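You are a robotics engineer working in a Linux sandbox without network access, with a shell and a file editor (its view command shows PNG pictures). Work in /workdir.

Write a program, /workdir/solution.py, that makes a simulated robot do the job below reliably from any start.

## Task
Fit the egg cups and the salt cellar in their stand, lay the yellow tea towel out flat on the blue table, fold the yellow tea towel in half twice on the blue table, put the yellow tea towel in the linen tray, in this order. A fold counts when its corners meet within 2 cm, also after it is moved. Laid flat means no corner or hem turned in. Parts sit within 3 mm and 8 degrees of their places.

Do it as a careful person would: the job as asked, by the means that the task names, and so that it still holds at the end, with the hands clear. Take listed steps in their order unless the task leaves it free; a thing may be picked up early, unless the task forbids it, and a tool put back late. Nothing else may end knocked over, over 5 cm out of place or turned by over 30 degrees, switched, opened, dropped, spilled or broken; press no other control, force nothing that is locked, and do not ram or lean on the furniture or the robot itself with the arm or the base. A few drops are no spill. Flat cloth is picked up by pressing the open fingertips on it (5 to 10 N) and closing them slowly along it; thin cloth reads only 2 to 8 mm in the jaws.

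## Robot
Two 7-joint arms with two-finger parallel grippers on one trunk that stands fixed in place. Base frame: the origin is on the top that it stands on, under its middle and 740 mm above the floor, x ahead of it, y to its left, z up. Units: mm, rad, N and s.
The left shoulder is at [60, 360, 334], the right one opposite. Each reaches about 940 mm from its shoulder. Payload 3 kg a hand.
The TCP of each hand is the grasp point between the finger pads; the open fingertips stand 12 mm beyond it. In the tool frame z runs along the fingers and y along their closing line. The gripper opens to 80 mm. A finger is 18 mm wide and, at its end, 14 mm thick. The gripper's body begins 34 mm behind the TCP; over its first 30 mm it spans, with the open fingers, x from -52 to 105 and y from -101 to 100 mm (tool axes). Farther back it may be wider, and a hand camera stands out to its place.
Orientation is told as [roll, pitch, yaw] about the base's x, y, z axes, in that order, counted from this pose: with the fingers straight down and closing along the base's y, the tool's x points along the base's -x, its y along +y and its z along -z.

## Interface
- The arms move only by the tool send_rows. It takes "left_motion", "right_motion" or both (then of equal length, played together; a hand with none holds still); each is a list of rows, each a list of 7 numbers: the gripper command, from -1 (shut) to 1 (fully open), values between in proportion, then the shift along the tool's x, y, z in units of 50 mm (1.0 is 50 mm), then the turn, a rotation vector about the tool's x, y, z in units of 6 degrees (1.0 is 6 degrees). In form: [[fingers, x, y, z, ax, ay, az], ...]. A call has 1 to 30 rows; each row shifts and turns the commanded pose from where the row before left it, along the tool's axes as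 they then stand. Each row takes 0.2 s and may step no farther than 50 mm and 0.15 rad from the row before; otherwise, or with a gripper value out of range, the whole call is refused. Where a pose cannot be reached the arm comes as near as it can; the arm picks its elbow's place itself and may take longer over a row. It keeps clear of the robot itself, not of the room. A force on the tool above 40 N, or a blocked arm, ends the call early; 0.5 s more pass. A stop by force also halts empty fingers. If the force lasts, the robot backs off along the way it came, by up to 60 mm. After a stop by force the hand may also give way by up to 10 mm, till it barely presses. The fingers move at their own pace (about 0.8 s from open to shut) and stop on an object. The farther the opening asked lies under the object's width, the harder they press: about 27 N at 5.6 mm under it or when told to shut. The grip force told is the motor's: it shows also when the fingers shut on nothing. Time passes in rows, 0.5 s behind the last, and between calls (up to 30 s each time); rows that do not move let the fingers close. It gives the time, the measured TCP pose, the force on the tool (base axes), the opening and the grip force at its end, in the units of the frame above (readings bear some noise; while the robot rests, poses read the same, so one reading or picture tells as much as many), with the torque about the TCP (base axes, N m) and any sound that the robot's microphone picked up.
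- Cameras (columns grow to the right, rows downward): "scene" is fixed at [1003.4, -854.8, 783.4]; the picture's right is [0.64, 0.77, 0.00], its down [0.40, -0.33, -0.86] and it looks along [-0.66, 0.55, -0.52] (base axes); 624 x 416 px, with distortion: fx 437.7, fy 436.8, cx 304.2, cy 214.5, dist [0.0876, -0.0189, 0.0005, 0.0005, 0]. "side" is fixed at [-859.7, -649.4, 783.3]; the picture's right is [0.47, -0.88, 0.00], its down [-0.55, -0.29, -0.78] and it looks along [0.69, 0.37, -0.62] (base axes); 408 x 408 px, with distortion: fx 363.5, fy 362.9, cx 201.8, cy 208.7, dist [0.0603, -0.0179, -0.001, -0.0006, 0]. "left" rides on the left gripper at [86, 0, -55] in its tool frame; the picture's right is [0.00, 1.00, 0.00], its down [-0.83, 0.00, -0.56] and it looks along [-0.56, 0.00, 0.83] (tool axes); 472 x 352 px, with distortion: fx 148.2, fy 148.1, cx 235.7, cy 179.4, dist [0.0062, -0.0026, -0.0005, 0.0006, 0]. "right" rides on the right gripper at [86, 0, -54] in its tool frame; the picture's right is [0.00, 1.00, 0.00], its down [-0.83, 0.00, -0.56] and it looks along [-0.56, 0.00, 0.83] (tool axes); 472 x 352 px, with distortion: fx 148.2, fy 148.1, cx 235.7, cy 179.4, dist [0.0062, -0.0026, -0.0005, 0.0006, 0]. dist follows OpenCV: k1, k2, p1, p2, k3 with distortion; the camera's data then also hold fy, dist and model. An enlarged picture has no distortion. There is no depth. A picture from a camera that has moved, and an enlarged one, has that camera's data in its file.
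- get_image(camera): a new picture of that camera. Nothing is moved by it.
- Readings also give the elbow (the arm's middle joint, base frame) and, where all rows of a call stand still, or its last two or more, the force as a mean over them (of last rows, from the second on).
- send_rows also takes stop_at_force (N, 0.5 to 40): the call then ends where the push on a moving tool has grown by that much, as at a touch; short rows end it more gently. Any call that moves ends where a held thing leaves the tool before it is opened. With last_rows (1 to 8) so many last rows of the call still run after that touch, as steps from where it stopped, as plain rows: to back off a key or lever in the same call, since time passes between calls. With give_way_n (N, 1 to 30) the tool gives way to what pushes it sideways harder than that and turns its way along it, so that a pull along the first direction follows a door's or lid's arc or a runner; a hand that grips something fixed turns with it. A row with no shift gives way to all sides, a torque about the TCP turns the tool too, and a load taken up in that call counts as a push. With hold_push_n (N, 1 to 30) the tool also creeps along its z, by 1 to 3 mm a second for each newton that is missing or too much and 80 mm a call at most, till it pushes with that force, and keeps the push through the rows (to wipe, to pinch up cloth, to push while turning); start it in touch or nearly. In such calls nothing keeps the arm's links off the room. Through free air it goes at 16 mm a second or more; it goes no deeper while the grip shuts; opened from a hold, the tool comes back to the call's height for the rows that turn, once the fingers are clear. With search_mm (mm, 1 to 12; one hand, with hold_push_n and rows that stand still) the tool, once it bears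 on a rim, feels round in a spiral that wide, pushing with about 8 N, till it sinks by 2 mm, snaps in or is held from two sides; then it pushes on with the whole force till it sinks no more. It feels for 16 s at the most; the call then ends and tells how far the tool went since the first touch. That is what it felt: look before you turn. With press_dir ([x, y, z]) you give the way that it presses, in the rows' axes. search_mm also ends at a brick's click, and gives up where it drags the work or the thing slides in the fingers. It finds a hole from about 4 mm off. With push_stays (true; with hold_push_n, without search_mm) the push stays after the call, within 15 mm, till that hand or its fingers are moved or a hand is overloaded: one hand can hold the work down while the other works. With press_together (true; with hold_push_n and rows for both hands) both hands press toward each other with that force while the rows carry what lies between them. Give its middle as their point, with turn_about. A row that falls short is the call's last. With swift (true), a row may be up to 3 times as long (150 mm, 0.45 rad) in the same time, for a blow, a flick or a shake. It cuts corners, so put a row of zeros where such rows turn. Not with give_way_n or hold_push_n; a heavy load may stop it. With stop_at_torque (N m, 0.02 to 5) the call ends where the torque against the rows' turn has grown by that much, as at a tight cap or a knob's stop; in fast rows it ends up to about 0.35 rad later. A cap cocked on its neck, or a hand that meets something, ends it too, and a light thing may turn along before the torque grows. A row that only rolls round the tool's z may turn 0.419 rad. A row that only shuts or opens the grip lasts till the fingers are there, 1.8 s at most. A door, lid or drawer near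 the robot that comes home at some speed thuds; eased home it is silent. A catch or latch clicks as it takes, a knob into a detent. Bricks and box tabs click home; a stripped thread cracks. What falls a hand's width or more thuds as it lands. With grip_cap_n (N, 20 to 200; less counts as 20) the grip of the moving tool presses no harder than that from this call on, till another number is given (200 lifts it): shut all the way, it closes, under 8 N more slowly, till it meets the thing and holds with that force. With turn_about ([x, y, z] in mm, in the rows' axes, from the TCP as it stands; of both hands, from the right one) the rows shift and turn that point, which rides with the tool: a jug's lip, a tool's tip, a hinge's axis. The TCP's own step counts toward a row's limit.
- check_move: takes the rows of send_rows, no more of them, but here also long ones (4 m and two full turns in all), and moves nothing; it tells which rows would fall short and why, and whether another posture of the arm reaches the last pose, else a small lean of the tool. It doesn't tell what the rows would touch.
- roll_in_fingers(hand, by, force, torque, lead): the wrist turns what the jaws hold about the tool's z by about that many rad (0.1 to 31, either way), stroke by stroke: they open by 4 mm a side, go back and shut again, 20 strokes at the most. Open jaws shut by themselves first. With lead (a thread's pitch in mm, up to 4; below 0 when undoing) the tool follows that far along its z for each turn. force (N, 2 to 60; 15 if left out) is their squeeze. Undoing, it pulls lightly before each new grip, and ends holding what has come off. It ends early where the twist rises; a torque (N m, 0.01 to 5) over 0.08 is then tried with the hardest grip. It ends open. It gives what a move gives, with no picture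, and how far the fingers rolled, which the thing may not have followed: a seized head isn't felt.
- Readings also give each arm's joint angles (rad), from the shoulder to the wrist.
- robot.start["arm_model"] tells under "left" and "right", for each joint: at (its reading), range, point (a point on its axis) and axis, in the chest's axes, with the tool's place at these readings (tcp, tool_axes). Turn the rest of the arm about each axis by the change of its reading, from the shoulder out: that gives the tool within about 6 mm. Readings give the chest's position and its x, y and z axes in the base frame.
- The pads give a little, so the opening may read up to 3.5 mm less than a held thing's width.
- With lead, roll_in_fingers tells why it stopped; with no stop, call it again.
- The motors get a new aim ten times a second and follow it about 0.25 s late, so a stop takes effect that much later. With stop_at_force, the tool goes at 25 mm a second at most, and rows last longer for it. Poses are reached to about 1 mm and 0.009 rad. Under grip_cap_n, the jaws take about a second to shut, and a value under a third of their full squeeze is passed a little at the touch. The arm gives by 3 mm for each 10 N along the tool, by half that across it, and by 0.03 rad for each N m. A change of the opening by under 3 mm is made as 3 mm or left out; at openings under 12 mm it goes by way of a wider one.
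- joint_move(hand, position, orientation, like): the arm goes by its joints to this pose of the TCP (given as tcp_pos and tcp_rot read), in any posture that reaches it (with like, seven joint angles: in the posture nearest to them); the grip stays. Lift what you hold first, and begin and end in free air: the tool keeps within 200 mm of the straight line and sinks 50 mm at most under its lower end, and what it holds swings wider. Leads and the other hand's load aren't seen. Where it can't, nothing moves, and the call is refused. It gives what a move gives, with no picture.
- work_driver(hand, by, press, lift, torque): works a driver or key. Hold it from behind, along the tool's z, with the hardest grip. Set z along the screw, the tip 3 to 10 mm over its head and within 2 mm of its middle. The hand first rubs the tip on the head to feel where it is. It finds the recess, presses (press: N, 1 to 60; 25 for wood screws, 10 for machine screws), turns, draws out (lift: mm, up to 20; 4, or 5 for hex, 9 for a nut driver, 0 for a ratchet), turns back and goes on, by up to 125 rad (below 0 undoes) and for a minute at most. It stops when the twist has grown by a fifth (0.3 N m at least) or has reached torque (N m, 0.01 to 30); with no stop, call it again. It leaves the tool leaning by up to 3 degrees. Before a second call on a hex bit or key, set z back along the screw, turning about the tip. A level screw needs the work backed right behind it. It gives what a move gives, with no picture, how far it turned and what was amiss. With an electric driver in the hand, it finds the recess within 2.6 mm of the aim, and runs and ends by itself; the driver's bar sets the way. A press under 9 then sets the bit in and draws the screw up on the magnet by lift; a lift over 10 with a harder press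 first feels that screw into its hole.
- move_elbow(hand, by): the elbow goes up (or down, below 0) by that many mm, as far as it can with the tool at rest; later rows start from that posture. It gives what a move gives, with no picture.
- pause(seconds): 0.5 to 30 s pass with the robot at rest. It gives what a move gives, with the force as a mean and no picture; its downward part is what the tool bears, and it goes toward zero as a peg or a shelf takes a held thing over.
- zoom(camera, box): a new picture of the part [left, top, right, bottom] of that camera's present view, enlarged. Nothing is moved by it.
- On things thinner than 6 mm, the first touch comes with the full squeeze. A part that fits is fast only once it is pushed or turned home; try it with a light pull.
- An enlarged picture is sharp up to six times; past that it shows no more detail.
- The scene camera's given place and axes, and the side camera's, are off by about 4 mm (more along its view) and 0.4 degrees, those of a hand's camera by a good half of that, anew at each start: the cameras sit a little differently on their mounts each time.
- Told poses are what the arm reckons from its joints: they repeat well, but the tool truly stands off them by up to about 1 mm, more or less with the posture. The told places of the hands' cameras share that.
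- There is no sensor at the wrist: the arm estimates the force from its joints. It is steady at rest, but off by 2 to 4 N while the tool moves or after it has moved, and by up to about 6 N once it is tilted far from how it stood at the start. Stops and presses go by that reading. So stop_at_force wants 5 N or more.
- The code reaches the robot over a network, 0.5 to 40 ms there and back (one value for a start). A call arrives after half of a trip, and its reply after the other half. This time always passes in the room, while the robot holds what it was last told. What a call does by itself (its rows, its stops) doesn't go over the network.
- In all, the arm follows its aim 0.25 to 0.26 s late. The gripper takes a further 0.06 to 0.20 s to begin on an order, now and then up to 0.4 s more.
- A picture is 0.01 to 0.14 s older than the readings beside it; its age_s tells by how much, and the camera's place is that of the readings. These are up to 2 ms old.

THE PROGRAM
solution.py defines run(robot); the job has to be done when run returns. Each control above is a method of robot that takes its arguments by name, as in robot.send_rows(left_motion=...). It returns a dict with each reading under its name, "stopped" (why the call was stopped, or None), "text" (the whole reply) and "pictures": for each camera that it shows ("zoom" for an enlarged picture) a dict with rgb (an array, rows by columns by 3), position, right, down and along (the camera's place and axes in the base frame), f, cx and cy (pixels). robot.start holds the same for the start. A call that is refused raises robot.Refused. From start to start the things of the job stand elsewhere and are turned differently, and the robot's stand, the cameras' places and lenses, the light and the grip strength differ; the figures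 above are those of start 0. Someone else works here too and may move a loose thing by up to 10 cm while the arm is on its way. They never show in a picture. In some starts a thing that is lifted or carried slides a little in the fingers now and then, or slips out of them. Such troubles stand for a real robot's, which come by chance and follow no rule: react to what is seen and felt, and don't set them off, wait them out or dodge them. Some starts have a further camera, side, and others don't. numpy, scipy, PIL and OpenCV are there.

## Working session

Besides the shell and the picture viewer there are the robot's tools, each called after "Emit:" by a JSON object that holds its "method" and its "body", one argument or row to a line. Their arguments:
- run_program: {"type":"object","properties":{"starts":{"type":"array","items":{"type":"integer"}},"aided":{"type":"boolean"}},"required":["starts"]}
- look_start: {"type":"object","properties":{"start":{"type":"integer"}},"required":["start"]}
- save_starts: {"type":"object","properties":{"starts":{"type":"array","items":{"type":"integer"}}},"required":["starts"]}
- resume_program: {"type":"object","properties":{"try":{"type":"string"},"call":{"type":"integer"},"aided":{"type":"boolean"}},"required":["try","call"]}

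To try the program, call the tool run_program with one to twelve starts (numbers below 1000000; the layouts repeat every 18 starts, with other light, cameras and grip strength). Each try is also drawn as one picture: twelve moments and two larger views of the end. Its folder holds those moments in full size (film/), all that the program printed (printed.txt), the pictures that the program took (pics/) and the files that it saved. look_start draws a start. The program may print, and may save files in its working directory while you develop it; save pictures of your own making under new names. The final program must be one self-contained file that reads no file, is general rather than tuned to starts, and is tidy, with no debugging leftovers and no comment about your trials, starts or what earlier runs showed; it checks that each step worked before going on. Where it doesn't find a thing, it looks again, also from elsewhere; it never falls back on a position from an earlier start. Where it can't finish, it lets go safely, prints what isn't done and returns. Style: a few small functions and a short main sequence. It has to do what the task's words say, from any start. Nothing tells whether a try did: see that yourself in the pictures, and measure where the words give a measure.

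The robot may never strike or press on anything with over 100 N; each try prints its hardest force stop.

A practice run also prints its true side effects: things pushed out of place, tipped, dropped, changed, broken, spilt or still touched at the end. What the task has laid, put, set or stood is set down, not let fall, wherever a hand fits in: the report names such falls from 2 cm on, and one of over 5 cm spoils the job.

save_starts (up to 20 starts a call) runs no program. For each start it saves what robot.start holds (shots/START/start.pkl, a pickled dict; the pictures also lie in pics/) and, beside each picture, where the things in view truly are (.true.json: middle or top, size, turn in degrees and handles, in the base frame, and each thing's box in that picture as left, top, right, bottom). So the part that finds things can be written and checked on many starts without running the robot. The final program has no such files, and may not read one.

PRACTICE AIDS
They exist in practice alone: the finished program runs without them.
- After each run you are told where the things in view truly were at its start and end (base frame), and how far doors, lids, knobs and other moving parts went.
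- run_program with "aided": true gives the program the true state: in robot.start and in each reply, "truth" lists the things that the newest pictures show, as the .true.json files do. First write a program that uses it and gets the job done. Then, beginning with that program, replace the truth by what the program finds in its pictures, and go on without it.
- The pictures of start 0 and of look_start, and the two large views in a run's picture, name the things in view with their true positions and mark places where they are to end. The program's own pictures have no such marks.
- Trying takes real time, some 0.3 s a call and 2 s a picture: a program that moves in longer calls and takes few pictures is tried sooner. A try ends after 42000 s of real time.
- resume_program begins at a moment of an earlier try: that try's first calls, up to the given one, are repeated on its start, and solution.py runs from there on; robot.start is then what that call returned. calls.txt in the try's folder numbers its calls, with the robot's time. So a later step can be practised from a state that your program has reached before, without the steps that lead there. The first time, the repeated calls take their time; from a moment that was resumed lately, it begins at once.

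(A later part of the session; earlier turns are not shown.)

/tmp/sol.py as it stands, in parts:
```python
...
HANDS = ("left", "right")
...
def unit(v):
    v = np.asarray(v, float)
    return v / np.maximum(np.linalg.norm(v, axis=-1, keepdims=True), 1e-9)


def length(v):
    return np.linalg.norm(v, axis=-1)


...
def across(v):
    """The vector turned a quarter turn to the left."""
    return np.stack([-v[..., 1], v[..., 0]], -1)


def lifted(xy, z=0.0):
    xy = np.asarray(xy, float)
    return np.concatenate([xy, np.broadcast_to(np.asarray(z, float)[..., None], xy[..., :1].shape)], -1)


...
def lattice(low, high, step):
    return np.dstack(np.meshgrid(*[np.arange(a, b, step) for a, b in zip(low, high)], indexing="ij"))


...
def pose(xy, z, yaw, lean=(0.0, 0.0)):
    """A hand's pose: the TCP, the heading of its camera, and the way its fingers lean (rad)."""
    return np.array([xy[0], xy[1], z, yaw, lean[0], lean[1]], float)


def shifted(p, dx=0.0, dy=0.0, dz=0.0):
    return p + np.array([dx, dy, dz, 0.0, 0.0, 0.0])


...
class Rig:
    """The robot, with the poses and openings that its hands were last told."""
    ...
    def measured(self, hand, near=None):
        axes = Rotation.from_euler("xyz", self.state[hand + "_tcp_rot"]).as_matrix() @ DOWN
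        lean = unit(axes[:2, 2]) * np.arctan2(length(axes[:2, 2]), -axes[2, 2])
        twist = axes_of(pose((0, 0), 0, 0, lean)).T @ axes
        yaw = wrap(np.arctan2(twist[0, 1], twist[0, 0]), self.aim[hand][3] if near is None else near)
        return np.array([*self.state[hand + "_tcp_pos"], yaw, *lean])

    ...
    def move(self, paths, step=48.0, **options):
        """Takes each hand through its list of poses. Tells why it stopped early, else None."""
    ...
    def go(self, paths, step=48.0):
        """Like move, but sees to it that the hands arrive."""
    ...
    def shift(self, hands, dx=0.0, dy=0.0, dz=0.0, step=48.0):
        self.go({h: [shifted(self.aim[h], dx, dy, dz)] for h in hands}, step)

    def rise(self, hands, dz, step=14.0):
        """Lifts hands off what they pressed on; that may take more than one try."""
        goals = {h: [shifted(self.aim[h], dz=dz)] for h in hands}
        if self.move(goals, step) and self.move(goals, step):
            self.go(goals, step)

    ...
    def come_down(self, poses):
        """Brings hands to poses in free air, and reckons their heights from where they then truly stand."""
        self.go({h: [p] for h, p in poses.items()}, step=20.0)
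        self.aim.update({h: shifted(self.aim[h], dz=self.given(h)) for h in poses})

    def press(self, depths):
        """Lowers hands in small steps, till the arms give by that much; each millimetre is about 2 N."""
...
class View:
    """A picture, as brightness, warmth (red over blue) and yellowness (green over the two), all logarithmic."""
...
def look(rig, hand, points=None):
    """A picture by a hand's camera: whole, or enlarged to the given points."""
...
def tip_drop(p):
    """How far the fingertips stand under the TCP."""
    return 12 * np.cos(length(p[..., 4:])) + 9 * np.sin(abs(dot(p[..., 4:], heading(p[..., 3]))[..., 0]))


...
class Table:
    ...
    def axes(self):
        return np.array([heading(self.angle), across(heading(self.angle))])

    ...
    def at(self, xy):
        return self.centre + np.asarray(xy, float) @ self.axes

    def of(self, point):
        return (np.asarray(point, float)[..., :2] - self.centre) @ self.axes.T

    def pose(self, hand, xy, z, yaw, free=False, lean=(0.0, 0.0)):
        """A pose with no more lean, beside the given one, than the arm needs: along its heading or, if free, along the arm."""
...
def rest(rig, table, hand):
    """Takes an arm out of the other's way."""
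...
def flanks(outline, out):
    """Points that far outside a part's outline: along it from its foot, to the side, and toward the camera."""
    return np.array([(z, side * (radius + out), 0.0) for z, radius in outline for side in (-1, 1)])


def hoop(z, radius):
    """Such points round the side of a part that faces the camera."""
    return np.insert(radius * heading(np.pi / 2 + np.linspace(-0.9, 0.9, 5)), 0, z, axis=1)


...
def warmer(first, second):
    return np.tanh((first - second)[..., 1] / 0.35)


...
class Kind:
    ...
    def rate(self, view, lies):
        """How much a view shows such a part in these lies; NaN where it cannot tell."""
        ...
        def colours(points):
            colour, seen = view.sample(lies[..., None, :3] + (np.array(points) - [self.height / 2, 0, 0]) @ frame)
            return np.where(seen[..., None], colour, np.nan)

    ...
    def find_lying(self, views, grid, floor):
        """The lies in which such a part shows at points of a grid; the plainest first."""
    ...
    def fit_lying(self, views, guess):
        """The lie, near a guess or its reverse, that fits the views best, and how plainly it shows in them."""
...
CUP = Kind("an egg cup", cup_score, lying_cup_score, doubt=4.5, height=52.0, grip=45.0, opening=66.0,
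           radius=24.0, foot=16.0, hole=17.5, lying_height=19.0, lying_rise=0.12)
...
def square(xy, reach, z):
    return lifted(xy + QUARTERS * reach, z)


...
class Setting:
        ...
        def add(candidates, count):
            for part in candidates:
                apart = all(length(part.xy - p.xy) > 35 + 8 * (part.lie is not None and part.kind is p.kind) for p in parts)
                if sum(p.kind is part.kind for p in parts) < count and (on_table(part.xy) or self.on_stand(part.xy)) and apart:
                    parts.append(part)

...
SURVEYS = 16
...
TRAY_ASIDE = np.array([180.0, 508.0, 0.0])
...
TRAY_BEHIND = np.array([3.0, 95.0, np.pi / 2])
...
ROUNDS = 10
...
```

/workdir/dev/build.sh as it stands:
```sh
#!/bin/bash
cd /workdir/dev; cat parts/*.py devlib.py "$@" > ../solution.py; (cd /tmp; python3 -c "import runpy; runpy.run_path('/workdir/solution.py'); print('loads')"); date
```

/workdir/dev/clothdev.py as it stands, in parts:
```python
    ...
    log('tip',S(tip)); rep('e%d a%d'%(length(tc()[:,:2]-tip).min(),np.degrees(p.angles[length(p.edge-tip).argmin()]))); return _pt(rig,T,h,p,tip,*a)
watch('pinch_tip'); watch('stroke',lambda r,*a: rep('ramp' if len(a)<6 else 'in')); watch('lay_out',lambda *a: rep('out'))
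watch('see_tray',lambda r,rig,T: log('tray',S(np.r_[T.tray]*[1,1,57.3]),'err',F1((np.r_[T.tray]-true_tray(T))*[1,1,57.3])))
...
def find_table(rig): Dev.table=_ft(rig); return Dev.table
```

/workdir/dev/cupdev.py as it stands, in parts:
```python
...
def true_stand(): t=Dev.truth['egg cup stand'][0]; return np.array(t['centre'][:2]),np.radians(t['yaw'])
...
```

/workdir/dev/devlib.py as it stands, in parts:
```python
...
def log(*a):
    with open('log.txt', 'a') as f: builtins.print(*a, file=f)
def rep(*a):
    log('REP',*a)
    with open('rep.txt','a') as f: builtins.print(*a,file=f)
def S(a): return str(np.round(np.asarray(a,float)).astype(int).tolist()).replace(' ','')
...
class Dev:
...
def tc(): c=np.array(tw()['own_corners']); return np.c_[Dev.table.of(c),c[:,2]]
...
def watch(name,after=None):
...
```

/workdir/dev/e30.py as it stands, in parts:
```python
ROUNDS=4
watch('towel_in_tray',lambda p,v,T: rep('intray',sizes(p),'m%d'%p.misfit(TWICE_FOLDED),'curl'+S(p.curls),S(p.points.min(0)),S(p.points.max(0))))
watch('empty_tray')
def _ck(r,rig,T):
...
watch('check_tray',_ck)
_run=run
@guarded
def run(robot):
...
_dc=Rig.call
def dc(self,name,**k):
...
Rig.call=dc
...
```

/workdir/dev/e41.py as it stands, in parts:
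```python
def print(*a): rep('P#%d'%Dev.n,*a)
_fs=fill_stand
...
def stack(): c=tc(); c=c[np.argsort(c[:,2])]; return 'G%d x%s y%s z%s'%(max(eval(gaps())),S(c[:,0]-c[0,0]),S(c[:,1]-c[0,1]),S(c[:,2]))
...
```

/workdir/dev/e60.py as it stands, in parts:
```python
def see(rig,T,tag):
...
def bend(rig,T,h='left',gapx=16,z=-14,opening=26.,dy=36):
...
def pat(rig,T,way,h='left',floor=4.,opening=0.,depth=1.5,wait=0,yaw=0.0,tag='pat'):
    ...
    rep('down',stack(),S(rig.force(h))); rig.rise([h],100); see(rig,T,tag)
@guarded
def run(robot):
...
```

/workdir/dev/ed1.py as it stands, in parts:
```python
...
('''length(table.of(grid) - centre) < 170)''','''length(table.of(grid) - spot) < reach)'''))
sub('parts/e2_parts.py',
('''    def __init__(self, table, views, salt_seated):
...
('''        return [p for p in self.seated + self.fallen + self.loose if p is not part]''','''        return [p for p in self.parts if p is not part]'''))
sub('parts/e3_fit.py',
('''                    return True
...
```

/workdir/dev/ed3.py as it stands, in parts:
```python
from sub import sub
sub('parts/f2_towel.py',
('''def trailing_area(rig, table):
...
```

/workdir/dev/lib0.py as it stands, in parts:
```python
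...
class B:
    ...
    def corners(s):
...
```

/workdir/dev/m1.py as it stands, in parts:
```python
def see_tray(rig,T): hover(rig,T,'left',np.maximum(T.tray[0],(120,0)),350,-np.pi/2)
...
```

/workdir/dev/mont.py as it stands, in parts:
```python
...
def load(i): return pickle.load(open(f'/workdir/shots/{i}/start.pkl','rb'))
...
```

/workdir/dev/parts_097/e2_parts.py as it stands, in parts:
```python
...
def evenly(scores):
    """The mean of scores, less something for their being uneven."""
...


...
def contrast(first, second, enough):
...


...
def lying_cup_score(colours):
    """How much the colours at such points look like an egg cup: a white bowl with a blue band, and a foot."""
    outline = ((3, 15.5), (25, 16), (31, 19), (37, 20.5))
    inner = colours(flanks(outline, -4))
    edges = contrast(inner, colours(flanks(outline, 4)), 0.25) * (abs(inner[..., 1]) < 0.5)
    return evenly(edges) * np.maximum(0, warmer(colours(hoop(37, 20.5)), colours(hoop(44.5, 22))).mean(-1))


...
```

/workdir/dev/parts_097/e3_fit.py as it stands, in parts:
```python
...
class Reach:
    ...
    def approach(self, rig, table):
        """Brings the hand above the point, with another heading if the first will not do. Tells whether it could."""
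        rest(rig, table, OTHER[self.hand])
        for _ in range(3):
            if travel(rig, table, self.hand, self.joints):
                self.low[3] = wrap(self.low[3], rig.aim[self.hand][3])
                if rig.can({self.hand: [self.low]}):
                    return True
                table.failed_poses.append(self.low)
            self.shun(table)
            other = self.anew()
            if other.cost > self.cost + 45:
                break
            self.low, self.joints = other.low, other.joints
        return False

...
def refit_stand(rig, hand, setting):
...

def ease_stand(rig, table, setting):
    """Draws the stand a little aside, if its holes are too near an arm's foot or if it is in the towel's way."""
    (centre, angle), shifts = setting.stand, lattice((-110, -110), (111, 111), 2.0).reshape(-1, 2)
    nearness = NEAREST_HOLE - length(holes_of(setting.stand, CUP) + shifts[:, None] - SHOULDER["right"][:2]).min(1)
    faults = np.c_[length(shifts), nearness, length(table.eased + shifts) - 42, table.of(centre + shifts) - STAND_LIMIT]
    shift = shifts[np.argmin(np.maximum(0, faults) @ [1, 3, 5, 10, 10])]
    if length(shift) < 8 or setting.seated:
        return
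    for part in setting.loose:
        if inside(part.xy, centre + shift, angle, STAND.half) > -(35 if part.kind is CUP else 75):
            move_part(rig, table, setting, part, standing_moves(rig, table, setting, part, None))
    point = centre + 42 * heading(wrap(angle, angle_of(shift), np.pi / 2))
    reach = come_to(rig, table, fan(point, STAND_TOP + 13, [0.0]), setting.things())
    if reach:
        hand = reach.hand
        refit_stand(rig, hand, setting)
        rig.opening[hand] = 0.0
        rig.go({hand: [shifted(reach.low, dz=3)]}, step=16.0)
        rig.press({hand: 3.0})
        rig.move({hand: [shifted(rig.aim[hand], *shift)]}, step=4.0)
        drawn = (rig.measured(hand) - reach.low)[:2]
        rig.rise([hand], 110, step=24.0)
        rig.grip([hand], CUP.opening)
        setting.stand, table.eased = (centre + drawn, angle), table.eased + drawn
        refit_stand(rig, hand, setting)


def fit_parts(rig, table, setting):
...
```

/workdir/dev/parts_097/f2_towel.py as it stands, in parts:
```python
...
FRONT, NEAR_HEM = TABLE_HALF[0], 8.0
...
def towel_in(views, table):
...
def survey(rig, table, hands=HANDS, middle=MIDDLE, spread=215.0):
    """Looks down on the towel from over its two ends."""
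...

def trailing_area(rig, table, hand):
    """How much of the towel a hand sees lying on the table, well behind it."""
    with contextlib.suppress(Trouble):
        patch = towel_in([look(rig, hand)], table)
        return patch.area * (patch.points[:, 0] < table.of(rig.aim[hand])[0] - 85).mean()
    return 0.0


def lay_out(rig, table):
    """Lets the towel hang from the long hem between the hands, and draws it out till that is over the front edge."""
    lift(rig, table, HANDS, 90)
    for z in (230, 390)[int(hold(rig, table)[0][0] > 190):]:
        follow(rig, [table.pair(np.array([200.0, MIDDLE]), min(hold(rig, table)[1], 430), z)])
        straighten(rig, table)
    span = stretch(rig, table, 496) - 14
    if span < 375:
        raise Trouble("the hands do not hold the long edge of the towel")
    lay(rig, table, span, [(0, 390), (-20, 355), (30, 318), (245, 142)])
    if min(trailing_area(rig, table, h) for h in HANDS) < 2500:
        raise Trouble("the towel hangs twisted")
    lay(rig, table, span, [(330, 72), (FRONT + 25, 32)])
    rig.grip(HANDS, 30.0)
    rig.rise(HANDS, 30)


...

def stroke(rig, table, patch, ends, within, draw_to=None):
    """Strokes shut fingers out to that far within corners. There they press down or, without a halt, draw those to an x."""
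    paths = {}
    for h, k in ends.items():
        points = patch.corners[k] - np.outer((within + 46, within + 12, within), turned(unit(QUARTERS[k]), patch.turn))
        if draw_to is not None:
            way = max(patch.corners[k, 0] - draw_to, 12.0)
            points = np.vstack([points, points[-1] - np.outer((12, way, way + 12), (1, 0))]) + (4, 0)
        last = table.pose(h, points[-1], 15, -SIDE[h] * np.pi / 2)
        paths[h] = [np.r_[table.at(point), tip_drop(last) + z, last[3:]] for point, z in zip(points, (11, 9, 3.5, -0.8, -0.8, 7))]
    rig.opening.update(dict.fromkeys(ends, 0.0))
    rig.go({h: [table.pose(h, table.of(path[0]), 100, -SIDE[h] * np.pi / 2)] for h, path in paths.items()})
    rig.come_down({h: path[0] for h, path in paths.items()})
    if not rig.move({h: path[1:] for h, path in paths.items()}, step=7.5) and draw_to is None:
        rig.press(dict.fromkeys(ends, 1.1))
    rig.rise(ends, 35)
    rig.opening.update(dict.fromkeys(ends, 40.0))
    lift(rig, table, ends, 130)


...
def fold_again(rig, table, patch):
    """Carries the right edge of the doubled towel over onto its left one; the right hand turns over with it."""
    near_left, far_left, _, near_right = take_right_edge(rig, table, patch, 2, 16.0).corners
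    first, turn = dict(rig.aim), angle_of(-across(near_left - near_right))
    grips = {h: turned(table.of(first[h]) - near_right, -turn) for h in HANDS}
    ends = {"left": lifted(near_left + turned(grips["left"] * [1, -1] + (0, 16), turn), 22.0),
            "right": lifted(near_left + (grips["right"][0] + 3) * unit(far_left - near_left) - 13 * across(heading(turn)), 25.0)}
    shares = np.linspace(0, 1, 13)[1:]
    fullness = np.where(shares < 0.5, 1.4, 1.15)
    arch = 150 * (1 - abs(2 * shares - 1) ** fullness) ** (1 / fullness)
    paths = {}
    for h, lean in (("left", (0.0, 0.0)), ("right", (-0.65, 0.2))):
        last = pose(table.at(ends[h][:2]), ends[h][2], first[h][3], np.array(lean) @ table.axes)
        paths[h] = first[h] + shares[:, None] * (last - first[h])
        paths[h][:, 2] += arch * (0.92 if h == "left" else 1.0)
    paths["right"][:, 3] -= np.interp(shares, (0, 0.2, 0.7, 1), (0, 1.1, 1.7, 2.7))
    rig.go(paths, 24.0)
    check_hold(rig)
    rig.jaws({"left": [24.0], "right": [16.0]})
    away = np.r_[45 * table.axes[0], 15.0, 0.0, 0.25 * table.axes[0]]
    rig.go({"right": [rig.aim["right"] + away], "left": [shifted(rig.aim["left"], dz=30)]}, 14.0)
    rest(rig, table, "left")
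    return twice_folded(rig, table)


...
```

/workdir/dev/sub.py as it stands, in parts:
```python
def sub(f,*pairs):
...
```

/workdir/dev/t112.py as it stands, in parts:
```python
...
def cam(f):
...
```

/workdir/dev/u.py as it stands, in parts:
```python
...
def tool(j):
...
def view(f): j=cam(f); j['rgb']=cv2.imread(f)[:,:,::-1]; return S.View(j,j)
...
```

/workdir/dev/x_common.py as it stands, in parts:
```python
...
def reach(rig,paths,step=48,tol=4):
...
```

```bash
cd /workdir/dev; cat > t124.py <<'E'
from u import *
import pickle
def feats(V,lie):
    out=[]
    def f(colours):
        o=((3,15.5),(25,16),(31,19),(37,20.5)); inner=colours(S.flanks(o,-4))
        band=colours(S.hoop(44.5,22))
        return np.array([inner[...,1].mean(),S.warmer(colours(S.hoop(37,20.5)),band).mean(),S.warmer(colours(S.hoop(50,22.3)),band).mean(),band[...,1].mean()])
    old=S.CUP.lying_score; S.CUP.lying_score=f; r=np.nanmean([S.CUP.rate(v,lie[None]) for v in V],0); S.CUP.lying_score=old; return r
def test(tag,V,xy,floor):
    G=S.CUP.find_lying(V,S.lattice(xy-39,xy+40,3.),floor)
    if not G: return print(tag,'none')
    l,p=max((S.CUP.fit_lying(V,g) for g in G[:2]),key=lambda x:x[1]); print(tag,'%.2f'%p,feats(V,l).round(2))
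for s,prs in ((297,(149,174,200,225,252,279,306)),(289,(384,479,104,221,350,422))):
    for n in prs:
        fs=['../runs/097_start%d/pics/%03d_zoom.png'%(s,k) for k in(n,n+2)]; t,A=tool(cam(fs[1])); test((s,n),[view(f) for f in fs],t[:2]+85*A[:2,2],16. if s==297 or n in(384,479) else 0.)
fs=sorted(glob.glob('../runs/0[89]*_start*/s*_pick_up_fallen_*.png')); done=set()
for a,b in zip(fs[::2],fs[1::2]):
    P=[pickle.load(open(f[:-4]+'.pkl','rb')) for f in(a,b)]; t,A=tool(P[1][0]); xy=t[:2]+85*A[:2,2]
    c=min(P[1][2]['banded egg cup'],key=lambda c:S.length(c['centre'][:2]-xy)); k=a.split('/')[2]
    if S.length(c['centre'][:2]-xy)<35 and c.get('tilt',0)>50 and k not in done:
        done.add(k); test(k,[S.View(dict(p[0],rgb=cv2.imread(f)[:,:,::-1]),p[0]) for p,f in zip(P,(a,b))],xy,16.*(c['centre'][2]>28))
E
time python3 t124.py
```

```text
(297, 149) 0.57 [ 0.44  0.89 -0.11 -0.25]
(297, 174) 0.45 [ 0.44  0.82 -0.3   0.  ]
(297, 200) 0.58 [ 0.41  0.9  -0.23 -0.11]
(297, 225) 0.57 [ 0.42  0.9  -0.25 -0.09]
(297, 252) 0.66 [ 0.24  0.87 -0.17 -0.21]
(297, 279) 0.66 [ 0.4   0.85 -0.14 -0.15]
(297, 306) 0.59 [ 0.44  0.82 -0.17 -0.17]
(289, 384) 0.59 [ 0.31  0.8  -0.26 -0.16]
(289, 479) 0.69 [ 0.38  0.83 -0.21 -0.11]
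(289, 104) 0.85 [-0.06  0.97  0.93 -0.78]
(289, 221) 0.88 [ 0.11  0.94  0.89 -0.6 ]
(289, 350) 0.93 [ 0.13  0.97  0.91 -0.67]
(289, 422) 0.93 [ 0.12  0.97  0.93 -0.64]
088_start216 0.80 [ 0.18  0.95  0.92 -0.51]
088_start227 0.89 [ 0.15  0.96  0.83 -0.61]
088_start235 0.78 [ 0.09  0.92  0.9  -0.56]
093_start240 0.81 [ 0.15  0.93  0.91 -0.51]
093_start250 0.72 [ 0.02  0.94  0.93 -0.57]
093_start253 0.85 [ 0.16  0.94  0.92 -0.53]
094_start240 0.89 [ 0.16  0.95  0.93 -0.6 ]
094_start257 0.95 [ 0.17  0.98  0.98 -0.63]
095_start255 0.68 [-0.07  0.91  0.86 -0.57]
real	0m14.105s
user	0m12.679s
sys	0m1.574s
```

```bash
cd /workdir/dev; cat > ed4.py <<'E'
from sub import sub
sub('parts/e2_parts.py',
('''a white bowl with a blue band, and a foot."""''','''a white bowl with a blue band under its rim, and a foot."""'''),
('''    return evenly(edges) * np.maximum(0, warmer(colours(hoop(37, 20.5)), colours(hoop(44.5, 22))).mean(-1))
''','''    bowl, rim = [warmer(colours(hoop(z, radius)), colours(hoop(44.5, 22))).mean(-1) for z, radius in ((37, 20.5), (50, 22.3))]
    return evenly(edges) * np.maximum(0, bowl) * np.clip(0.65 + 1.5 * rim, 0, 1)
'''))
sub('parts/e3_fit.py',
('''        drawn = (rig.measured(hand) - reach.low)[:2]
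''','''        drawn = 0.75 * (rig.measured(hand) - reach.low)[:2]
'''),
('''table.eased + drawn
        refit_stand(rig, hand, setting)
''','''table.eased + drawn
        refit_stand(rig, hand, setting)
        table.eased += setting.stand[0] - centre - drawn
'''),
('''    ease_stand(rig, table, setting)
    for _ in range(10):''','''    for _ in range(3):
        ease_stand(rig, table, setting)
    for _ in range(10):'''))
sub('parts/f2_towel.py',
('''def trailing_area(rig, table, hand):
    """How much of the towel a hand sees lying on the table, well behind it."""
    with contextlib.suppress(Trouble):
        patch = towel_in([look(rig, hand)], table)
        return patch.area * (patch.points[:, 0] < table.of(rig.aim[hand])[0] - 85).mean()
    return 0.0
''','''def trails(rig, table, hand):
    """Whether a hand sees a good part of the towel lying on the table, well behind it."""
    with contextlib.suppress(Trouble):
        patch = towel_in([look(rig, hand)], table)
        behind = table.of(rig.aim[hand])[0] - patch.points[:, 0]
        return patch.area * (behind > 85).mean() > 2500 and np.percentile(behind, 99) > 180
    return False
'''),
('if min(trailing_area(rig, table, h) for h in HANDS) < 2500:','if not all(trails(rig, table, h) for h in HANDS):'))
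E
python3 ed4.py; cat > t125.py <<'E'
from u import *
import pickle,re
def old(colours):
    o=((3,15.5),(25,16),(31,19),(37,20.5)); inner=colours(S.flanks(o,-4)); e=S.contrast(inner,colours(S.flanks(o,4)),.25)*(abs(inner[...,1])<.5)
    return S.evenly(e)*np.maximum(0,S.warmer(colours(S.hoop(37,20.5)),colours(S.hoop(44.5,22))).mean(-1))
for d in sorted(glob.glob('../runs/0[89]*_start*')):
    out=[]
    for f in sorted(glob.glob(d+'/s*_survey_parts_[lr].png')):
        p=pickle.load(open(f[:-4]+'.pkl','rb'))
        for c in p[2].get('banded egg cup',[]):
            if 70<c.get('tilt',0)<110 and len(out)<6:
                v=S.View(dict(p[0],rgb=cv2.imread(f)[:,:,::-1]),p[0]); c=np.array(c['centre']); g=S.lifted(S.lattice(c[:2]-9,c[:2]+10,4.),c[2])
                L=np.stack([S.lifted(S.lifted(g,t),.12) for t in S.YAWS],-2).reshape(-1,5); r=[]
                for fn in(old,S.lying_cup_score): S.CUP.lying_score=fn; r.append(np.nan_to_num(S.CUP.rate(v,L)).max())
                out.append('%.2f>%.2f'%tuple(r))
    if out: print(d[8:],*out)
E
time python3 t125.py
```

```text
087_start204 0.44>0.44 0.30>0.27 0.53>0.53 0.49>0.49 0.31>0.26 0.57>0.57
088_start216 0.20>0.13 0.35>0.33 0.00>0.00 0.29>0.25 0.66>0.66 0.19>0.12
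088_start227 0.49>0.49 0.62>0.62 0.19>0.11 0.61>0.61 0.58>0.58 0.47>0.47
088_start235 0.00>0.00 0.00>0.00 0.00>0.00 0.27>0.24 0.59>0.59
093_start240 0.54>0.54 0.47>0.47 0.36>0.36 0.05>0.02 0.53>0.53 0.46>0.46
093_start250 0.19>0.13 0.41>0.41 0.01>0.01 0.00>0.00 0.00>0.00 0.16>0.14
093_start253 0.62>0.62 0.00>0.00 0.39>0.26 0.50>0.50 0.47>0.47 0.45>0.45
094_start240 0.51>0.51 0.04>0.02 0.49>0.48 0.41>0.41 0.27>0.18 0.37>0.36
094_start257 0.17>0.13 0.04>0.02 0.51>0.51 0.39>0.39 0.44>0.44 0.19>0.19
095_start255 0.21>0.19 0.37>0.37 0.18>0.09 0.46>0.46 0.20>0.17 0.40>0.40
real	0m1.170s
user	0m1.109s
sys	0m0.075s
```

```bash
cd /workdir/dev; python3 t124.py; grep -h "^lie" ../runs/0[89]*/rep.txt | awk '{print $2,$4,$6}' | sort | awk '{printf "%s %s %s; ",$1,$2,$3}' | cut -c1-3000
```

```text
(297, 149) none
(297, 174) none
(297, 200) none
(297, 225) none
(297, 252) none
(297, 279) none
(297, 306) none
(289, 384) none
(289, 479) none
(289, 104) 0.85 [-0.06  0.97  0.93 -0.78]
(289, 221) 0.88 [ 0.11  0.94  0.88 -0.6 ]
(289, 350) 0.93 [ 0.13  0.97  0.92 -0.67]
(289, 422) 0.93 [ 0.12  0.97  0.92 -0.64]
088_start216 0.80 [ 0.18  0.95  0.92 -0.51]
088_start227 0.89 [ 0.15  0.97  0.84 -0.61]
088_start235 0.78 [ 0.09  0.92  0.9  -0.56]
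093_start240 0.81 [ 0.15  0.93  0.91 -0.51]
093_start250 0.72 [ 0.02  0.94  0.93 -0.57]
093_start253 0.85 [ 0.15  0.94  0.92 -0.53]
094_start240 0.89 [ 0.16  0.95  0.94 -0.6 ]
094_start257 0.95 [ 0.17  0.98  0.98 -0.62]
095_start255 0.69 [-0.06  0.88  0.82 -0.55]
cup 0.25 [-27,1,-4]; cup 0.25 [-27,2,-6]; cup 0.25 [-27,3,-8]; cup 0.25 [-27,3,-8]; cup 0.25 [-28,0,-5]; cup 0.33 [-26,15,-5]; cup 0.35 [-15,26,-13]; cup 0.44 [12,9,-4]; cup 0.50 [-26,-24,16]; cup 0.50 [5,-10,1]; cup 0.51 [-2,2,-16]; cup 0.52 [-26,-24,15]; cup 0.53 [-3,-6,16]; cup 0.54 [-3,-8,20]; cup 0.54 [27,1,3]; cup 0.54 [28,-1,1]; cup 0.55 [-4,2,-17]; cup 0.55 [0,-9,0]; cup 0.56 [-3,-6,15]; cup 0.57 [-3,0,15]; cup 0.58 [-4,-6,11]; cup 0.61 [-2,1,-6]; cup 0.69 [-2,-5,0]; cup 0.70 [4,-1,-2]; cup 0.70 [4,-1,-3]; cup 0.71 [0,-1,6]; cup 0.72 [0,-1,6]; cup 0.75 [2,-1,4]; cup 0.75 [2,-1,4]; cup 0.76 [-2,-5,0]; cup 0.76 [-2,-5,2]; cup 0.76 [2,-1,5]; cup 0.76 [2,-1,6]; cup 0.76 [2,-1,6]; cup 0.76 [2,-1,6]; cup 0.76 [4,-1,-3]; cup 0.76 [4,-1,-4]; cup 0.78 [-4,-4,-1]; cup 0.78 [-4,-4,-1]; cup 0.78 [0,-2,2]; cup 0.78 [0,-2,2]; cup 0.79 [-7,1,-1]; cup 0.79 [7,1,-2]; cup 0.79 [7,1,-2]; cup 0.80 [-1,-1,4]; cup 0.80 [-1,0,4]; cup 0.80 [-1,0,5]; cup 0.80 [-2,-1,4]; cup 0.80 [-6,1,-1]; cup 0.80 [7,2,-1]; cup 0.80 [7,2,-2]; cup 0.80 [7,2,-2]; cup 0.80 [7,2,-2]; cup 0.81 [0,-1,5]; cup 0.81 [0,0,5]; cup 0.81 [7,1,-2]; cup 0.81 [7,1,-2]; cup 0.82 [-4,-2,-1]; cup 0.82 [-5,-2,-2]; cup 0.83 [-1,1,3]; cup 0.83 [-1,1,3]; cup 0.84 [0,1,2]; cup 0.84 [0,1,2]; cup 0.84 [2,-1,4]; cup 0.84 [2,-1,4]; cup 0.85 [-3,3,-1]; cup 0.85 [-3,3,-1]; cup 0.86 [-1,3,2]; cup 0.86 [-1,3,2]; cup 0.87 [-1,-4,2]; cup 0.87 [-1,-4,2]; cup 0.89 [-1,-1,-1]; cup 0.89 [-1,-1,-1]; cup 0.89 [-2,5,2]; cup 0.89 [-3,5,2]; cup 0.91 [-3,4,-3]; cup 0.91 [-3,4,-4]; cup 0.92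 [-4,2,0]; cup 0.92 [-4,2,0]; cup 0.95 [-3,-3,0]; cup 0.95 [-3,-3,0]; lar 0.81 [-2,-3,-2]; 
```

```bash
cd /workdir/dev; cat > t126.py <<'E'
import glob,re
for d in sorted(glob.glob('../runs/08[5-9]_start*')+glob.glob('../runs/09[0-5]_start*')):
    s=int(d.split('start')[1]); L=s%18; st='A' if L in(2,4,6,8,11,13,16,17) else 'B' if L in(0,5,7,15) else 'C'; h=[]; fl=0
    try: lines=open(d+'/log.txt').read().split('\n')
    except: continue
    for l in lines:
        if l.startswith('>> hold_corners'): h.append('H')
        if l.startswith('>> lay_out_by_flap'): fl=1
        if fl and l.startswith('REP ptip'): h.append('flap-'+l.split()[2][0]); fl=0
        if l.startswith('>> pinch_corners'): h.append('turn')
        if l.startswith('REP DIAG'): h.append('diag')
        if l.startswith('REP ramp'): h.append('ramp')
        if l.startswith('REP F#'):
            z=l.split()[2][1:]
            if h and h[-1][0]=='[': h.pop()
            h.append(z)
        if l.startswith('REP F2'): print(st,d[8:11],s,*h[-9:],l.split()[-1]); h=[]
E
python3 t126.py | sort
```

```text
A 087 202 H H flap-r [15,1,7,10] ramp [8,1,7,4] z[1,2,3,17]
A 087 204 turn flap-l [12,1,1,3] ramp [10,1,1,3] turn [14,1,1,8] ramp [12,1,1,8] z[1,7,7,9]
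A 087 206 [18,12,11,17] ramp [11,12,9,12] turn [10,17,5,13] ramp [10,9,1,13] turn [7,11,8,15] z[1,2,3,9]
A 087 209 ramp [10,3,1,7] diag turn turn flap-l [16,4,1,14] ramp [18,4,1,18] z[1,4,4,8]
A 088 204 H flap-l [1,1,14,1] turn [10,1,6,1] ramp [9,1,6,1] z[7,9,9,14]
A 088 215 ramp [1,-45,-105,9] turn [9,-61,1,13] ramp ramp [9,-61,1,11] turn [1,1,1,3] z[1,2,11,12]
A 088 218 ramp ramp [1,-70,-29,11] turn [1,-35,-32,10] ramp [1,-35,-32,10] turn [3,14,1,5] z[1,2,6,13]
A 088 220 H flap-r [1,1,6,4] z[1,3,4,9]
A 088 227 H flap-l [1,1,4,6] z[1,3,4,16]
A 088 229 H flap-r [1,4,1,1] z[3,5,5,8]
A 093 236 H flap-l [1,1,1,1] z[1,2,4,4]
A 093 242 H flap-l [2,2,1,13] ramp ramp [2,2,1,13] turn [6,3,3,7] z[1,2,5,8]
A 093 247 H flap-r [1,1,1,1] ramp [1,1,1,1] turn [1,7,1,6] z[1,3,4,7]
A 093 247 flap-l [2,1,1,1] turn [12,13,1,5] ramp ramp [12,13,1,5] turn [12,13,1,5] z[4,6,11,11]
A 093 250 H flap-l [1,1,1,1] z[1,2,4,6]
A 093 251 H H H flap-l [1,12,6,2] ramp [1,7,5,2] z[1,2,4,13]
A 095 254 H flap-l [1,2,1,1] z[1,2,4,8]
A 095 258 H flap-l H flap-r [8,1,1,15] ramp [8,1,1,15] z[1,4,7,7]
A 095 260 H flap-r H flap-r [1,1,1,16] z[1,3,3,7]
A 095 263 H flap-r [4,1,1,7] z[-5,-3,1,7]
A 095 263 ramp [1,1,9,8] turn [1,2,9,8] ramp ramp [1,2,9,6] turn [1,2,1,6] z[1,2,3,8]
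B 087 213 ramp [15,1,1,6] diag turn turn flap-r [16,1,7,18] ramp [16,1,7,13] z[1,3,5,6]
B 087 221 H flap-r [13,2,6,8] turn [14,1,11,14] z[1,3,3,8]
B 088 205 H flap-r [1,1,13,7] z[1,5,7,19]
B 088 216 H flap-r [1,1,1,4] z[4,5,7,14]
B 088 231 H flap-r [1,1,1,3] ramp [1,1,1,3] turn [1,1,1,3] z[1,2,10,12]
B 093 234 H H flap-r [1,1,1,6] z[1,3,6,7]
B 093 234 H flap-l [1,1,1,17] ramp [1,1,1,17] turn [10,8,1,4] z[1,4,6,11]
B 093 239 H [7,2,1,1] flap-l [17,1,1,4] ramp ramp [16,1,1,4] z[1,12,12,14]
B 095 234 flap-r [1,4,1,1] turn [5,3,7,9] diag turn turn flap-l [5,1,9,9] z[1,5,7,14]
B 095 257 H flap-l [1,1,3,1] z[1,3,3,8]
C 087 207 diag turn turn flap-l [5,4,1,10] ramp [17,4,1,15] turn [14,1,1,2] z[1,1,2,12]
C 087 210 [4,1,12,8] ramp [18,1,11,20] turn [18,2,22,17] ramp [12,1,14,17] turn [11,1,14,7] z[1,3,5,8]
C 087 210 diag turn turn flap-r [23,8,1,13] ramp [17,8,1,13] turn [17,13,5,11] z[1,8,10,20]
C 087 212 turn [17,1,5,11] ramp [10,1,5,10] diag turn turn flap-l [20,4,1,17] z[2,5,16,26]
C 087 219 ramp [9,1,1,10] diag turn turn flap-r [17,1,1,26] ramp [16,1,1,16] z[1,1,1,9]
C 088 212 ramp ramp [10,3,10,1] turn [1,1,4,1] ramp [1,1,4,1] turn [8,6,10,1] z[1,9,9,17]
C 088 226 [1,6,1,1] diag turn turn flap-l [1,1,1,1] ramp ramp [1,1,1,1] z[1,2,7,8]
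C 088 235 H flap-l [10,1,1,1] z[2,6,7,8]
C 093 237 H flap-l [5,1,1,1] z[1,4,4,8]
C 093 243 H flap-l [11,1,2,1] z[1,4,5,11]
C 093 246 H [2,1,1,4] flap-r [1,1,1,1] z[1,3,11,11]
C 093 253 H [2,1,2,1] flap-l [1,1,1,1] z[1,2,3,6]
C 093 253 H flap-l [1,1,1,1] z[1,2,4,5]
C 095 248 [1,1,11,9] ramp ramp [1,1,10,9] turn [1,13,1,1] ramp ramp [1,11,1,1] z[2,3,5,13]
C 095 255 H flap-r [1,1,1,1] z[2,3,4,9]
C 095 261 H flap-l [1,3,11,1] z[1,2,3,15]
C 095 262 turn [1,3,3,1] ramp [1,3,3,1] diag turn turn flap-l [3,1,5,1] z[3,5,6,10]
C 095 271 H flap-r [1,7,1,8] z[1,2,2,9]
```

```bash
cd /workdir/dev; cat > ed5.py <<'E'
from sub import sub
sub('parts/f2_towel.py',
('''def stroke(rig, table, patch, ends, within, draw_to=None):''','''def stroke(rig, table, patch, ends, within, draw_to=None, layers=1):'''),
('''        paths[h] = [np.r_[table.at(point), tip_drop(last) + z, last[3:]] for point, z in zip(points, (11, 9, 3.5, -0.8, -0.8, 7))]
''','''        heights = tip_drop(last) + 1.5 * (layers - 1) + np.array([11, 9, 3.5, -0.8, -0.8, 7])
        paths[h] = [np.r_[table.at(point), z, last[3:]] for point, z in zip(points, heights)]
'''),
('''[1, -1] + (0, 16), turn)''','''[1, -1] + (3, 20), turn)'''),
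('''(grips["right"][0] + 3)''','''(grips["right"][0] + 7)'''))
E
python3 ed5.py; cat > e62.py <<'E'
exec(open('/workdir/dev/e60.py').read().split('@guarded')[0]) if 0 else None
def dz(): return np.ptp(tc()[:,2])
def iron(rig,T,p,h='left'):
    a=unit(p.corners[1]-p.corners[2]); o=-across(a); c=p.corners[1]
    pts=[c-110*a-50*o,c-110*a-16*o,c-100*a-8*o,c-8*a-8*o]; last=T.pose(h,pts[-1],15,-np.pi/2)
    path=[np.r_[T.at(q),tip_drop(last)+z,last[3:]] for q,z in zip(pts,(16,13,7,7))]; rig.opening[h]=0.
    rig.go({h:[T.pose(h,pts[0],100,-np.pi/2)]}); rig.come_down({h:path[0]}); rig.move({h:path[1:]},7.5); rig.rise([h],100)
def drag(rig,T,xy,dx,h='right'):
    low=T.pose(h,xy,21,np.pi/2); rig.opening[h]=44.
    rig.go({h:[shifted(low,dz=70)]}); rig.go({h:[low]},18.); rig.press({h:1.6}); rig.move({h:[shifted(rig.aim[h],*dx*T.axes[0],-.2)]},5.); rig.rise([h],40)
def stereo(rig,T):
    old=Dev.tag; Dev.tag='stereo'; c=tc().mean(0)
    look(rig,'left',square(T.at(c[:2]+[-35,35]),75,10)); rig.shift(['left'],*110*T.axes[0]); look(rig,'left',square(T.at(c[:2]+[-35,35]),75,10)); Dev.tag=old
_dte=draw_to_edge
def draw_to_edge(rig,T,p):
    see(rig,T,'F2'); big=dz()>7.5
    if big:
        stroke(rig,T,p,{'left':1},8,layers=4); see(rig,T,'stroked')
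    if dz()>8.5: iron(rig,T,p); see(rig,T,'ironed')
    if dz()>8.5: pat(rig,T,(-16,-30),opening=20.,wait=20)
    if big: p=survey(rig,T)
    big=dz()>9.5
    _dte(rig,T,p)
    if big:
        xy=T.of(rig.aim['right']); dx=FRONT+40-tc()[:,0].mean(); drag(rig,T,xy+[-40,45],dx); rest(rig,T,'right'); see(rig,T,'drawn'); bend(rig,T)
        survey(rig,T); drag(rig,T,xy+[dx-40,45],-dx); see(rig,T,'back')
class Done(Exception): pass
_cfo=check_folds
def check_folds(p):
    try: _cfo(p); rep('folds ok')
    except Trouble as e: rep(e)
    rig,T=Dev.rig,Dev.table; stereo(rig,T)
    if dz()>8.5: pat(rig,T,(-30,16),floor=9,opening=20.,yaw=-np.pi/2,tag='Lpat')
    raise Done()
_pta=put_towel_away
def put_towel_away(rig,T):
    global slide_tray
    Dev.rig=rig
    try: _pta(rig,T)
    finally: slide_tray=lambda *a: None
watch('trails',lambda r,*a: r or rep('no trail')); CAP=720; ROUNDS=3; SURVEYS=7
E
python3 - <<'E'
a=open('/workdir/dev/e60.py').read().split('@guarded')[0]; b=open('/workdir/dev/e62.py').read().split('\n',1)[1]; open('/workdir/dev/e62.py','w').write(a+b)
E
cat m1.py; ./build.sh cupdev.py clothdev.py m1.py; (time timeout 400 python3 mock.py 21 2) 2>&1 | tail -30
```

```text
def see_tray(rig,T): hover(rig,T,'left',np.maximum(T.tray[0],(120,0)),350,-np.pi/2)
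def P(c,s,a=0):
    g=lattice((-160,-330),(374,560),2.); return Patch(g,inside(g,np.array(c),a,np.array(s)/2)>0,np.zeros(g.shape[:2]+(3,)))
@guarded
def run(robot):
    global towel_on_table
    rig=Rig(robot); T=find_table(rig); T.stand=true_stand(); home=np.r_[T.tray]; rep(S(home*[1,1,57.3])); rest(rig,T,'left')
    slide_tray(rig,T,TRAY_ASIDE); towel_on_table=lambda *a: P((190,100),(350,505)); p=survey(rig,T)
    if VAR:
        globals()["towel_in"]=lambda *a: p; globals()["stretch"]=lambda rig,T,m: m
        rest(rig,T,'left'); fetch_towel(rig,T); survey(rig,T); hold_corners(rig,T,p,(1,.25)); lay_out_by_flap(rig,T,choose_flap(rig,T)); survey(rig,T); relay_by_diagonal(rig,T,p,'left'); survey(rig,T); relay_by_diagonal(rig,T,p,'right'); survey(rig,T)
        pinch_corners(rig,T,p,FAR_CORNER,31); lay_out(rig,T); pinch_corners(rig,T,survey(rig,T),NEAR_CORNER,31); lay_out(rig,T); survey(rig,T)
    check_cameras(rig,T); stroke(rig,T,P((265,100),(350,505)),NEAR_CORNER,30,NEAR_HEM); survey(rig,T); stroke(rig,T,p,FAR_CORNER,6); stroke(rig,T,p,NEAR_CORNER,6); survey(rig,T)
    y=max(T.of(holes_of(T.stand,CUP))[:,1].max()+292,-10); rep('y',y); T.obstacles=np.vstack([T.obstacles]+[Part(CUP,h,8.).balls() for h in holes_of(T.stand,CUP)])
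    towel_on_table=lambda *a: P((255,y+15),(256,355),.11); p=fold_once(rig,T,p)
    towel_on_table=lambda *a: P((243,y+103),(256,180),.11); p=fold_again(rig,T,p); draw_to_edge(rig,T,p); towel_on_table=lambda *a: P((280,y+105),(256,180),.13)
    load_tray(rig,T); slide_tray(rig,T,(160.,280.,home[2]),home); rest(rig,T,'left')
loads
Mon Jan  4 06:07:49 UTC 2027
ptak l2.5/25
tray #562 [49,377,-6]
CLOSE 42 fetch_towel 32 -11 5 11 [-161,-7,642] [-42,-13,560] [135,373,400] [60,42,353] [-0.1 0.1 0.1 1.8 -0.0 1.3 -2.4] [-1.0 -1.3 1.3 1.6 1.3 1.8 -0.0]
CLOSE 42 fetch_towel 54 -33 0 10 [-216,-95,334] [-103,-98,433] [135,373,400] [45,37,241] [-0.1 0.1 0.1 1.8 -0.0 1.3 -2.4] [-1.0 -1.5 1.4 1.8 1.5 1.7 -0.0]
CLOSE 42 fetch_towel 8 -24 0 10 [-216,-95,334] [-114,-107,351] [135,373,400] [30,33,130] [-0.1 0.1 0.1 1.8 -0.0 1.3 -2.4] [-0.9 -1.4 1.7 1.8 1.4 1.4 0.0]
CLOSE 43 fetch_towel 6 -25 0 10 [-216,-95,334] [-114,-106,330] [135,373,400] [30,33,102] [-0.1 0.1 0.1 1.8 -0.0 1.3 -2.4] [-1.0 -1.4 1.8 1.8 1.4 1.3 0.0]
CLOSE 44 fetch_towel 18 -28 0 10 [-216,-95,334] [-112,-102,285] [135,373,400] [30,33,45] [-0.1 0.1 0.1 1.8 -0.0 1.3 -2.4] [-1.0 -1.4 1.9 1.8 1.4 1.2 0.0]
CLOSE 45 fetch_towel 2 -23 0 10 [-216,-95,334] [-129,-110,289] [135,373,400] [7,33,53] [-0.1 0.1 0.1 1.8 -0.0 1.3 -2.4] [-1.0 -1.4 1.9 1.8 1.4 1.3 0.1]
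CLOSE 46 fetch_towel -21 -24 0 10 [-216,-95,334] [-147,-118,320] [135,373,400] [-15,33,95] [-0.1 0.1 0.1 1.8 -0.0 1.3 -2.4] [-0.9 -1.4 1.7 1.7 1.5 1.4 0.1]
CLOSE 47  7 -42 0 10 [-220,-100,334] [-128,-131,368] [144,364,386] [15,11,154] [-0.1 0.1 0.1 1.8 -0.0 1.2 -2.4] [-0.8 -1.4 1.6 1.9 1.4 1.5 -0.0]
CLOSE 47  89 -56 0 10 [-214,-92,334] [-66,-162,421] [169,336,343] [105,-55,227] [-0.2 0.1 0.3 1.9 -0.0 1.1 -2.3] [-0.8 -1.5 1.4 2.2 1.4 1.7 -0.4]
CLOSE 47  177 -30 5 11 [-147,-2,636] [79,-130,507] [195,308,300] [194,-122,300] [-0.2 0.2 0.4 2.0 -0.1 1.0 -2.2] [-0.8 -1.5 1.2 2.3 1.2 1.8 -0.8]
t 693.2

real	0m7.492s
user	0m9.276s
sys	0m0.199s
```

```bash
cd /workdir/dev; cat > m2.py <<'E'
@guarded
def run(robot):
    global towel_on_table,tc,see
    rig=Rig(robot); T=find_table(rig); T.stand=true_stand(); rest(rig,T,'left'); T.tray=(TRAY_ASIDE[:2],0.)
    towel_on_table=lambda *a: P((223,93),(256,180),.11); p=survey(rig,T); tc=lambda: np.array([[340,195,z] for z in (1,2,3,19.)])
    draw_to_edge(rig,T,p); Dev.rig=rig; rest(rig,T,'right'); T.tray=(TRAY_BEHIND[:2],1.57); see_tray(rig,T); tc=lambda: np.array([[90,-35,z] for z in (1,2,3,19.)]); check_folds(p)
E
./build.sh cupdev.py clothdev.py trace.py e41.py e30.py e62.py m1.py m2.py; timeout 400 python3 mock.py 18 2 2>&1 | tail -14 | cut -c1-200;  ./build.sh cupdev.py clothdev.py trace.py e41.py e30.py e62.py
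```

```text
loads
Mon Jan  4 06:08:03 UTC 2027
  File "solution.py", line 2483, in run
    draw_to_edge(rig,T,p); Dev.rig=rig; rest(rig,T,'right'); T.tray=(TRAY_BEHIND[:2],1.57); see_tray(rig,T); tc=lambda: np.array([[90,-35,z] for z in (1,2,3,19.)]); check_folds(p)
    ~~~~~~~~~~~~^^^^^^^^^
  File "solution.py", line 2437, in draw_to_edge
    stroke(rig,T,p,{'left':1},8,layers=4); see(rig,T,'stroked')
    ~~~~~~^^^^^^^^^^^^^^^^^^^^^^^^^^^^^^^
  File "solution.py", line 2287, in g
    if after: after(r,*a,**k)
              ~~~~~^^^^^^^^^^
TypeError: <lambda>() got an unexpected keyword argument 'layers'

REP EXC #22 TypeError("<lambda>() got an unexpected keyword argument 'layers'") ['draw_to_edge', 'g']
REAL 0
t 22.6
loads
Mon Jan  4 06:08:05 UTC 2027
```

```bash
cd /workdir/dev; sed -i "s/watch('stroke',lambda r,\*a:/watch('stroke',lambda r,*a,**k:/" clothdev.py; ./build.sh cupdev.py clothdev.py trace.py e41.py e30.py e62.py m1.py m2.py; timeout 400 python3 mock.py 18 2 2>&1 | tail -24 | cut -c1-200; cat /tmp/mock_start18/rep.txt | tail -16;  ./build.sh cupdev.py clothdev.py trace.py e41.py e30.py e62.py
```

```text
loads
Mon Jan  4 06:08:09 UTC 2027
Lpat G18 x[0,0,0,0] y[0,0,0,0] z[1,2,3,19] [90,-35,6]
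EXC #132 Done() ['check_folds']
Traceback (most recent call last):
  File "solution.py", line 2268, in run
    try: f(robot)
         ~^^^^^^^
  File "solution.py", line 2483, in run
    draw_to_edge(rig,T,p); Dev.rig=rig; rest(rig,T,'right'); T.tray=(TRAY_BEHIND[:2],1.57); see_tray(rig,T); tc=lambda: np.array([[90,-35,z] for z in (1,2,3,19.)]); check_folds(p)
                                                                                                                                                                     ~~~~~~~~~~~^^^
  File "solution.py", line 2453, in check_folds
    raise Done()
Done

REP EXC #132 Done() ['check_folds']
REAL 1
t 166.1
F2 G18 x[0,0,0,0] y[0,0,0,0] z[1,2,3,19] [340,195,6]
ramp
stroked G18 x[0,0,0,0] y[0,0,0,0] z[1,2,3,19] [340,195,6]
ironed G18 x[0,0,0,0] y[0,0,0,0] z[1,2,3,19] [340,195,6]
down G18 x[0,0,0,0] y[0,0,0,0] z[1,2,3,19] [0,0,0]
pat G18 x[0,0,0,0] y[0,0,0,0] z[1,2,3,19] [340,195,6]
sv#48 A0.26
drawn G18 x[0,0,0,0] y[0,0,0,0] z[1,2,3,19] [340,195,6]
bent G18 x[0,0,0,0] y[0,0,0,0] z[1,2,3,19] [340,195,6]
after G18 x[0,0,0,0] y[0,0,0,0] z[1,2,3,19] [340,195,6]
sv#92 A0.26
back G18 x[0,0,0,0] y[0,0,0,0] z[1,2,3,19] [340,195,6]
folds ok
down G18 x[0,0,0,0] y[0,0,0,0] z[1,2,3,19] [0,0,0]
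Lpat G18 x[0,0,0,0] y[0,0,0,0] z[1,2,3,19] [90,-35,6]
EXC #132 Done() ['check_folds']
loads
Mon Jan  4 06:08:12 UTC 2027
```

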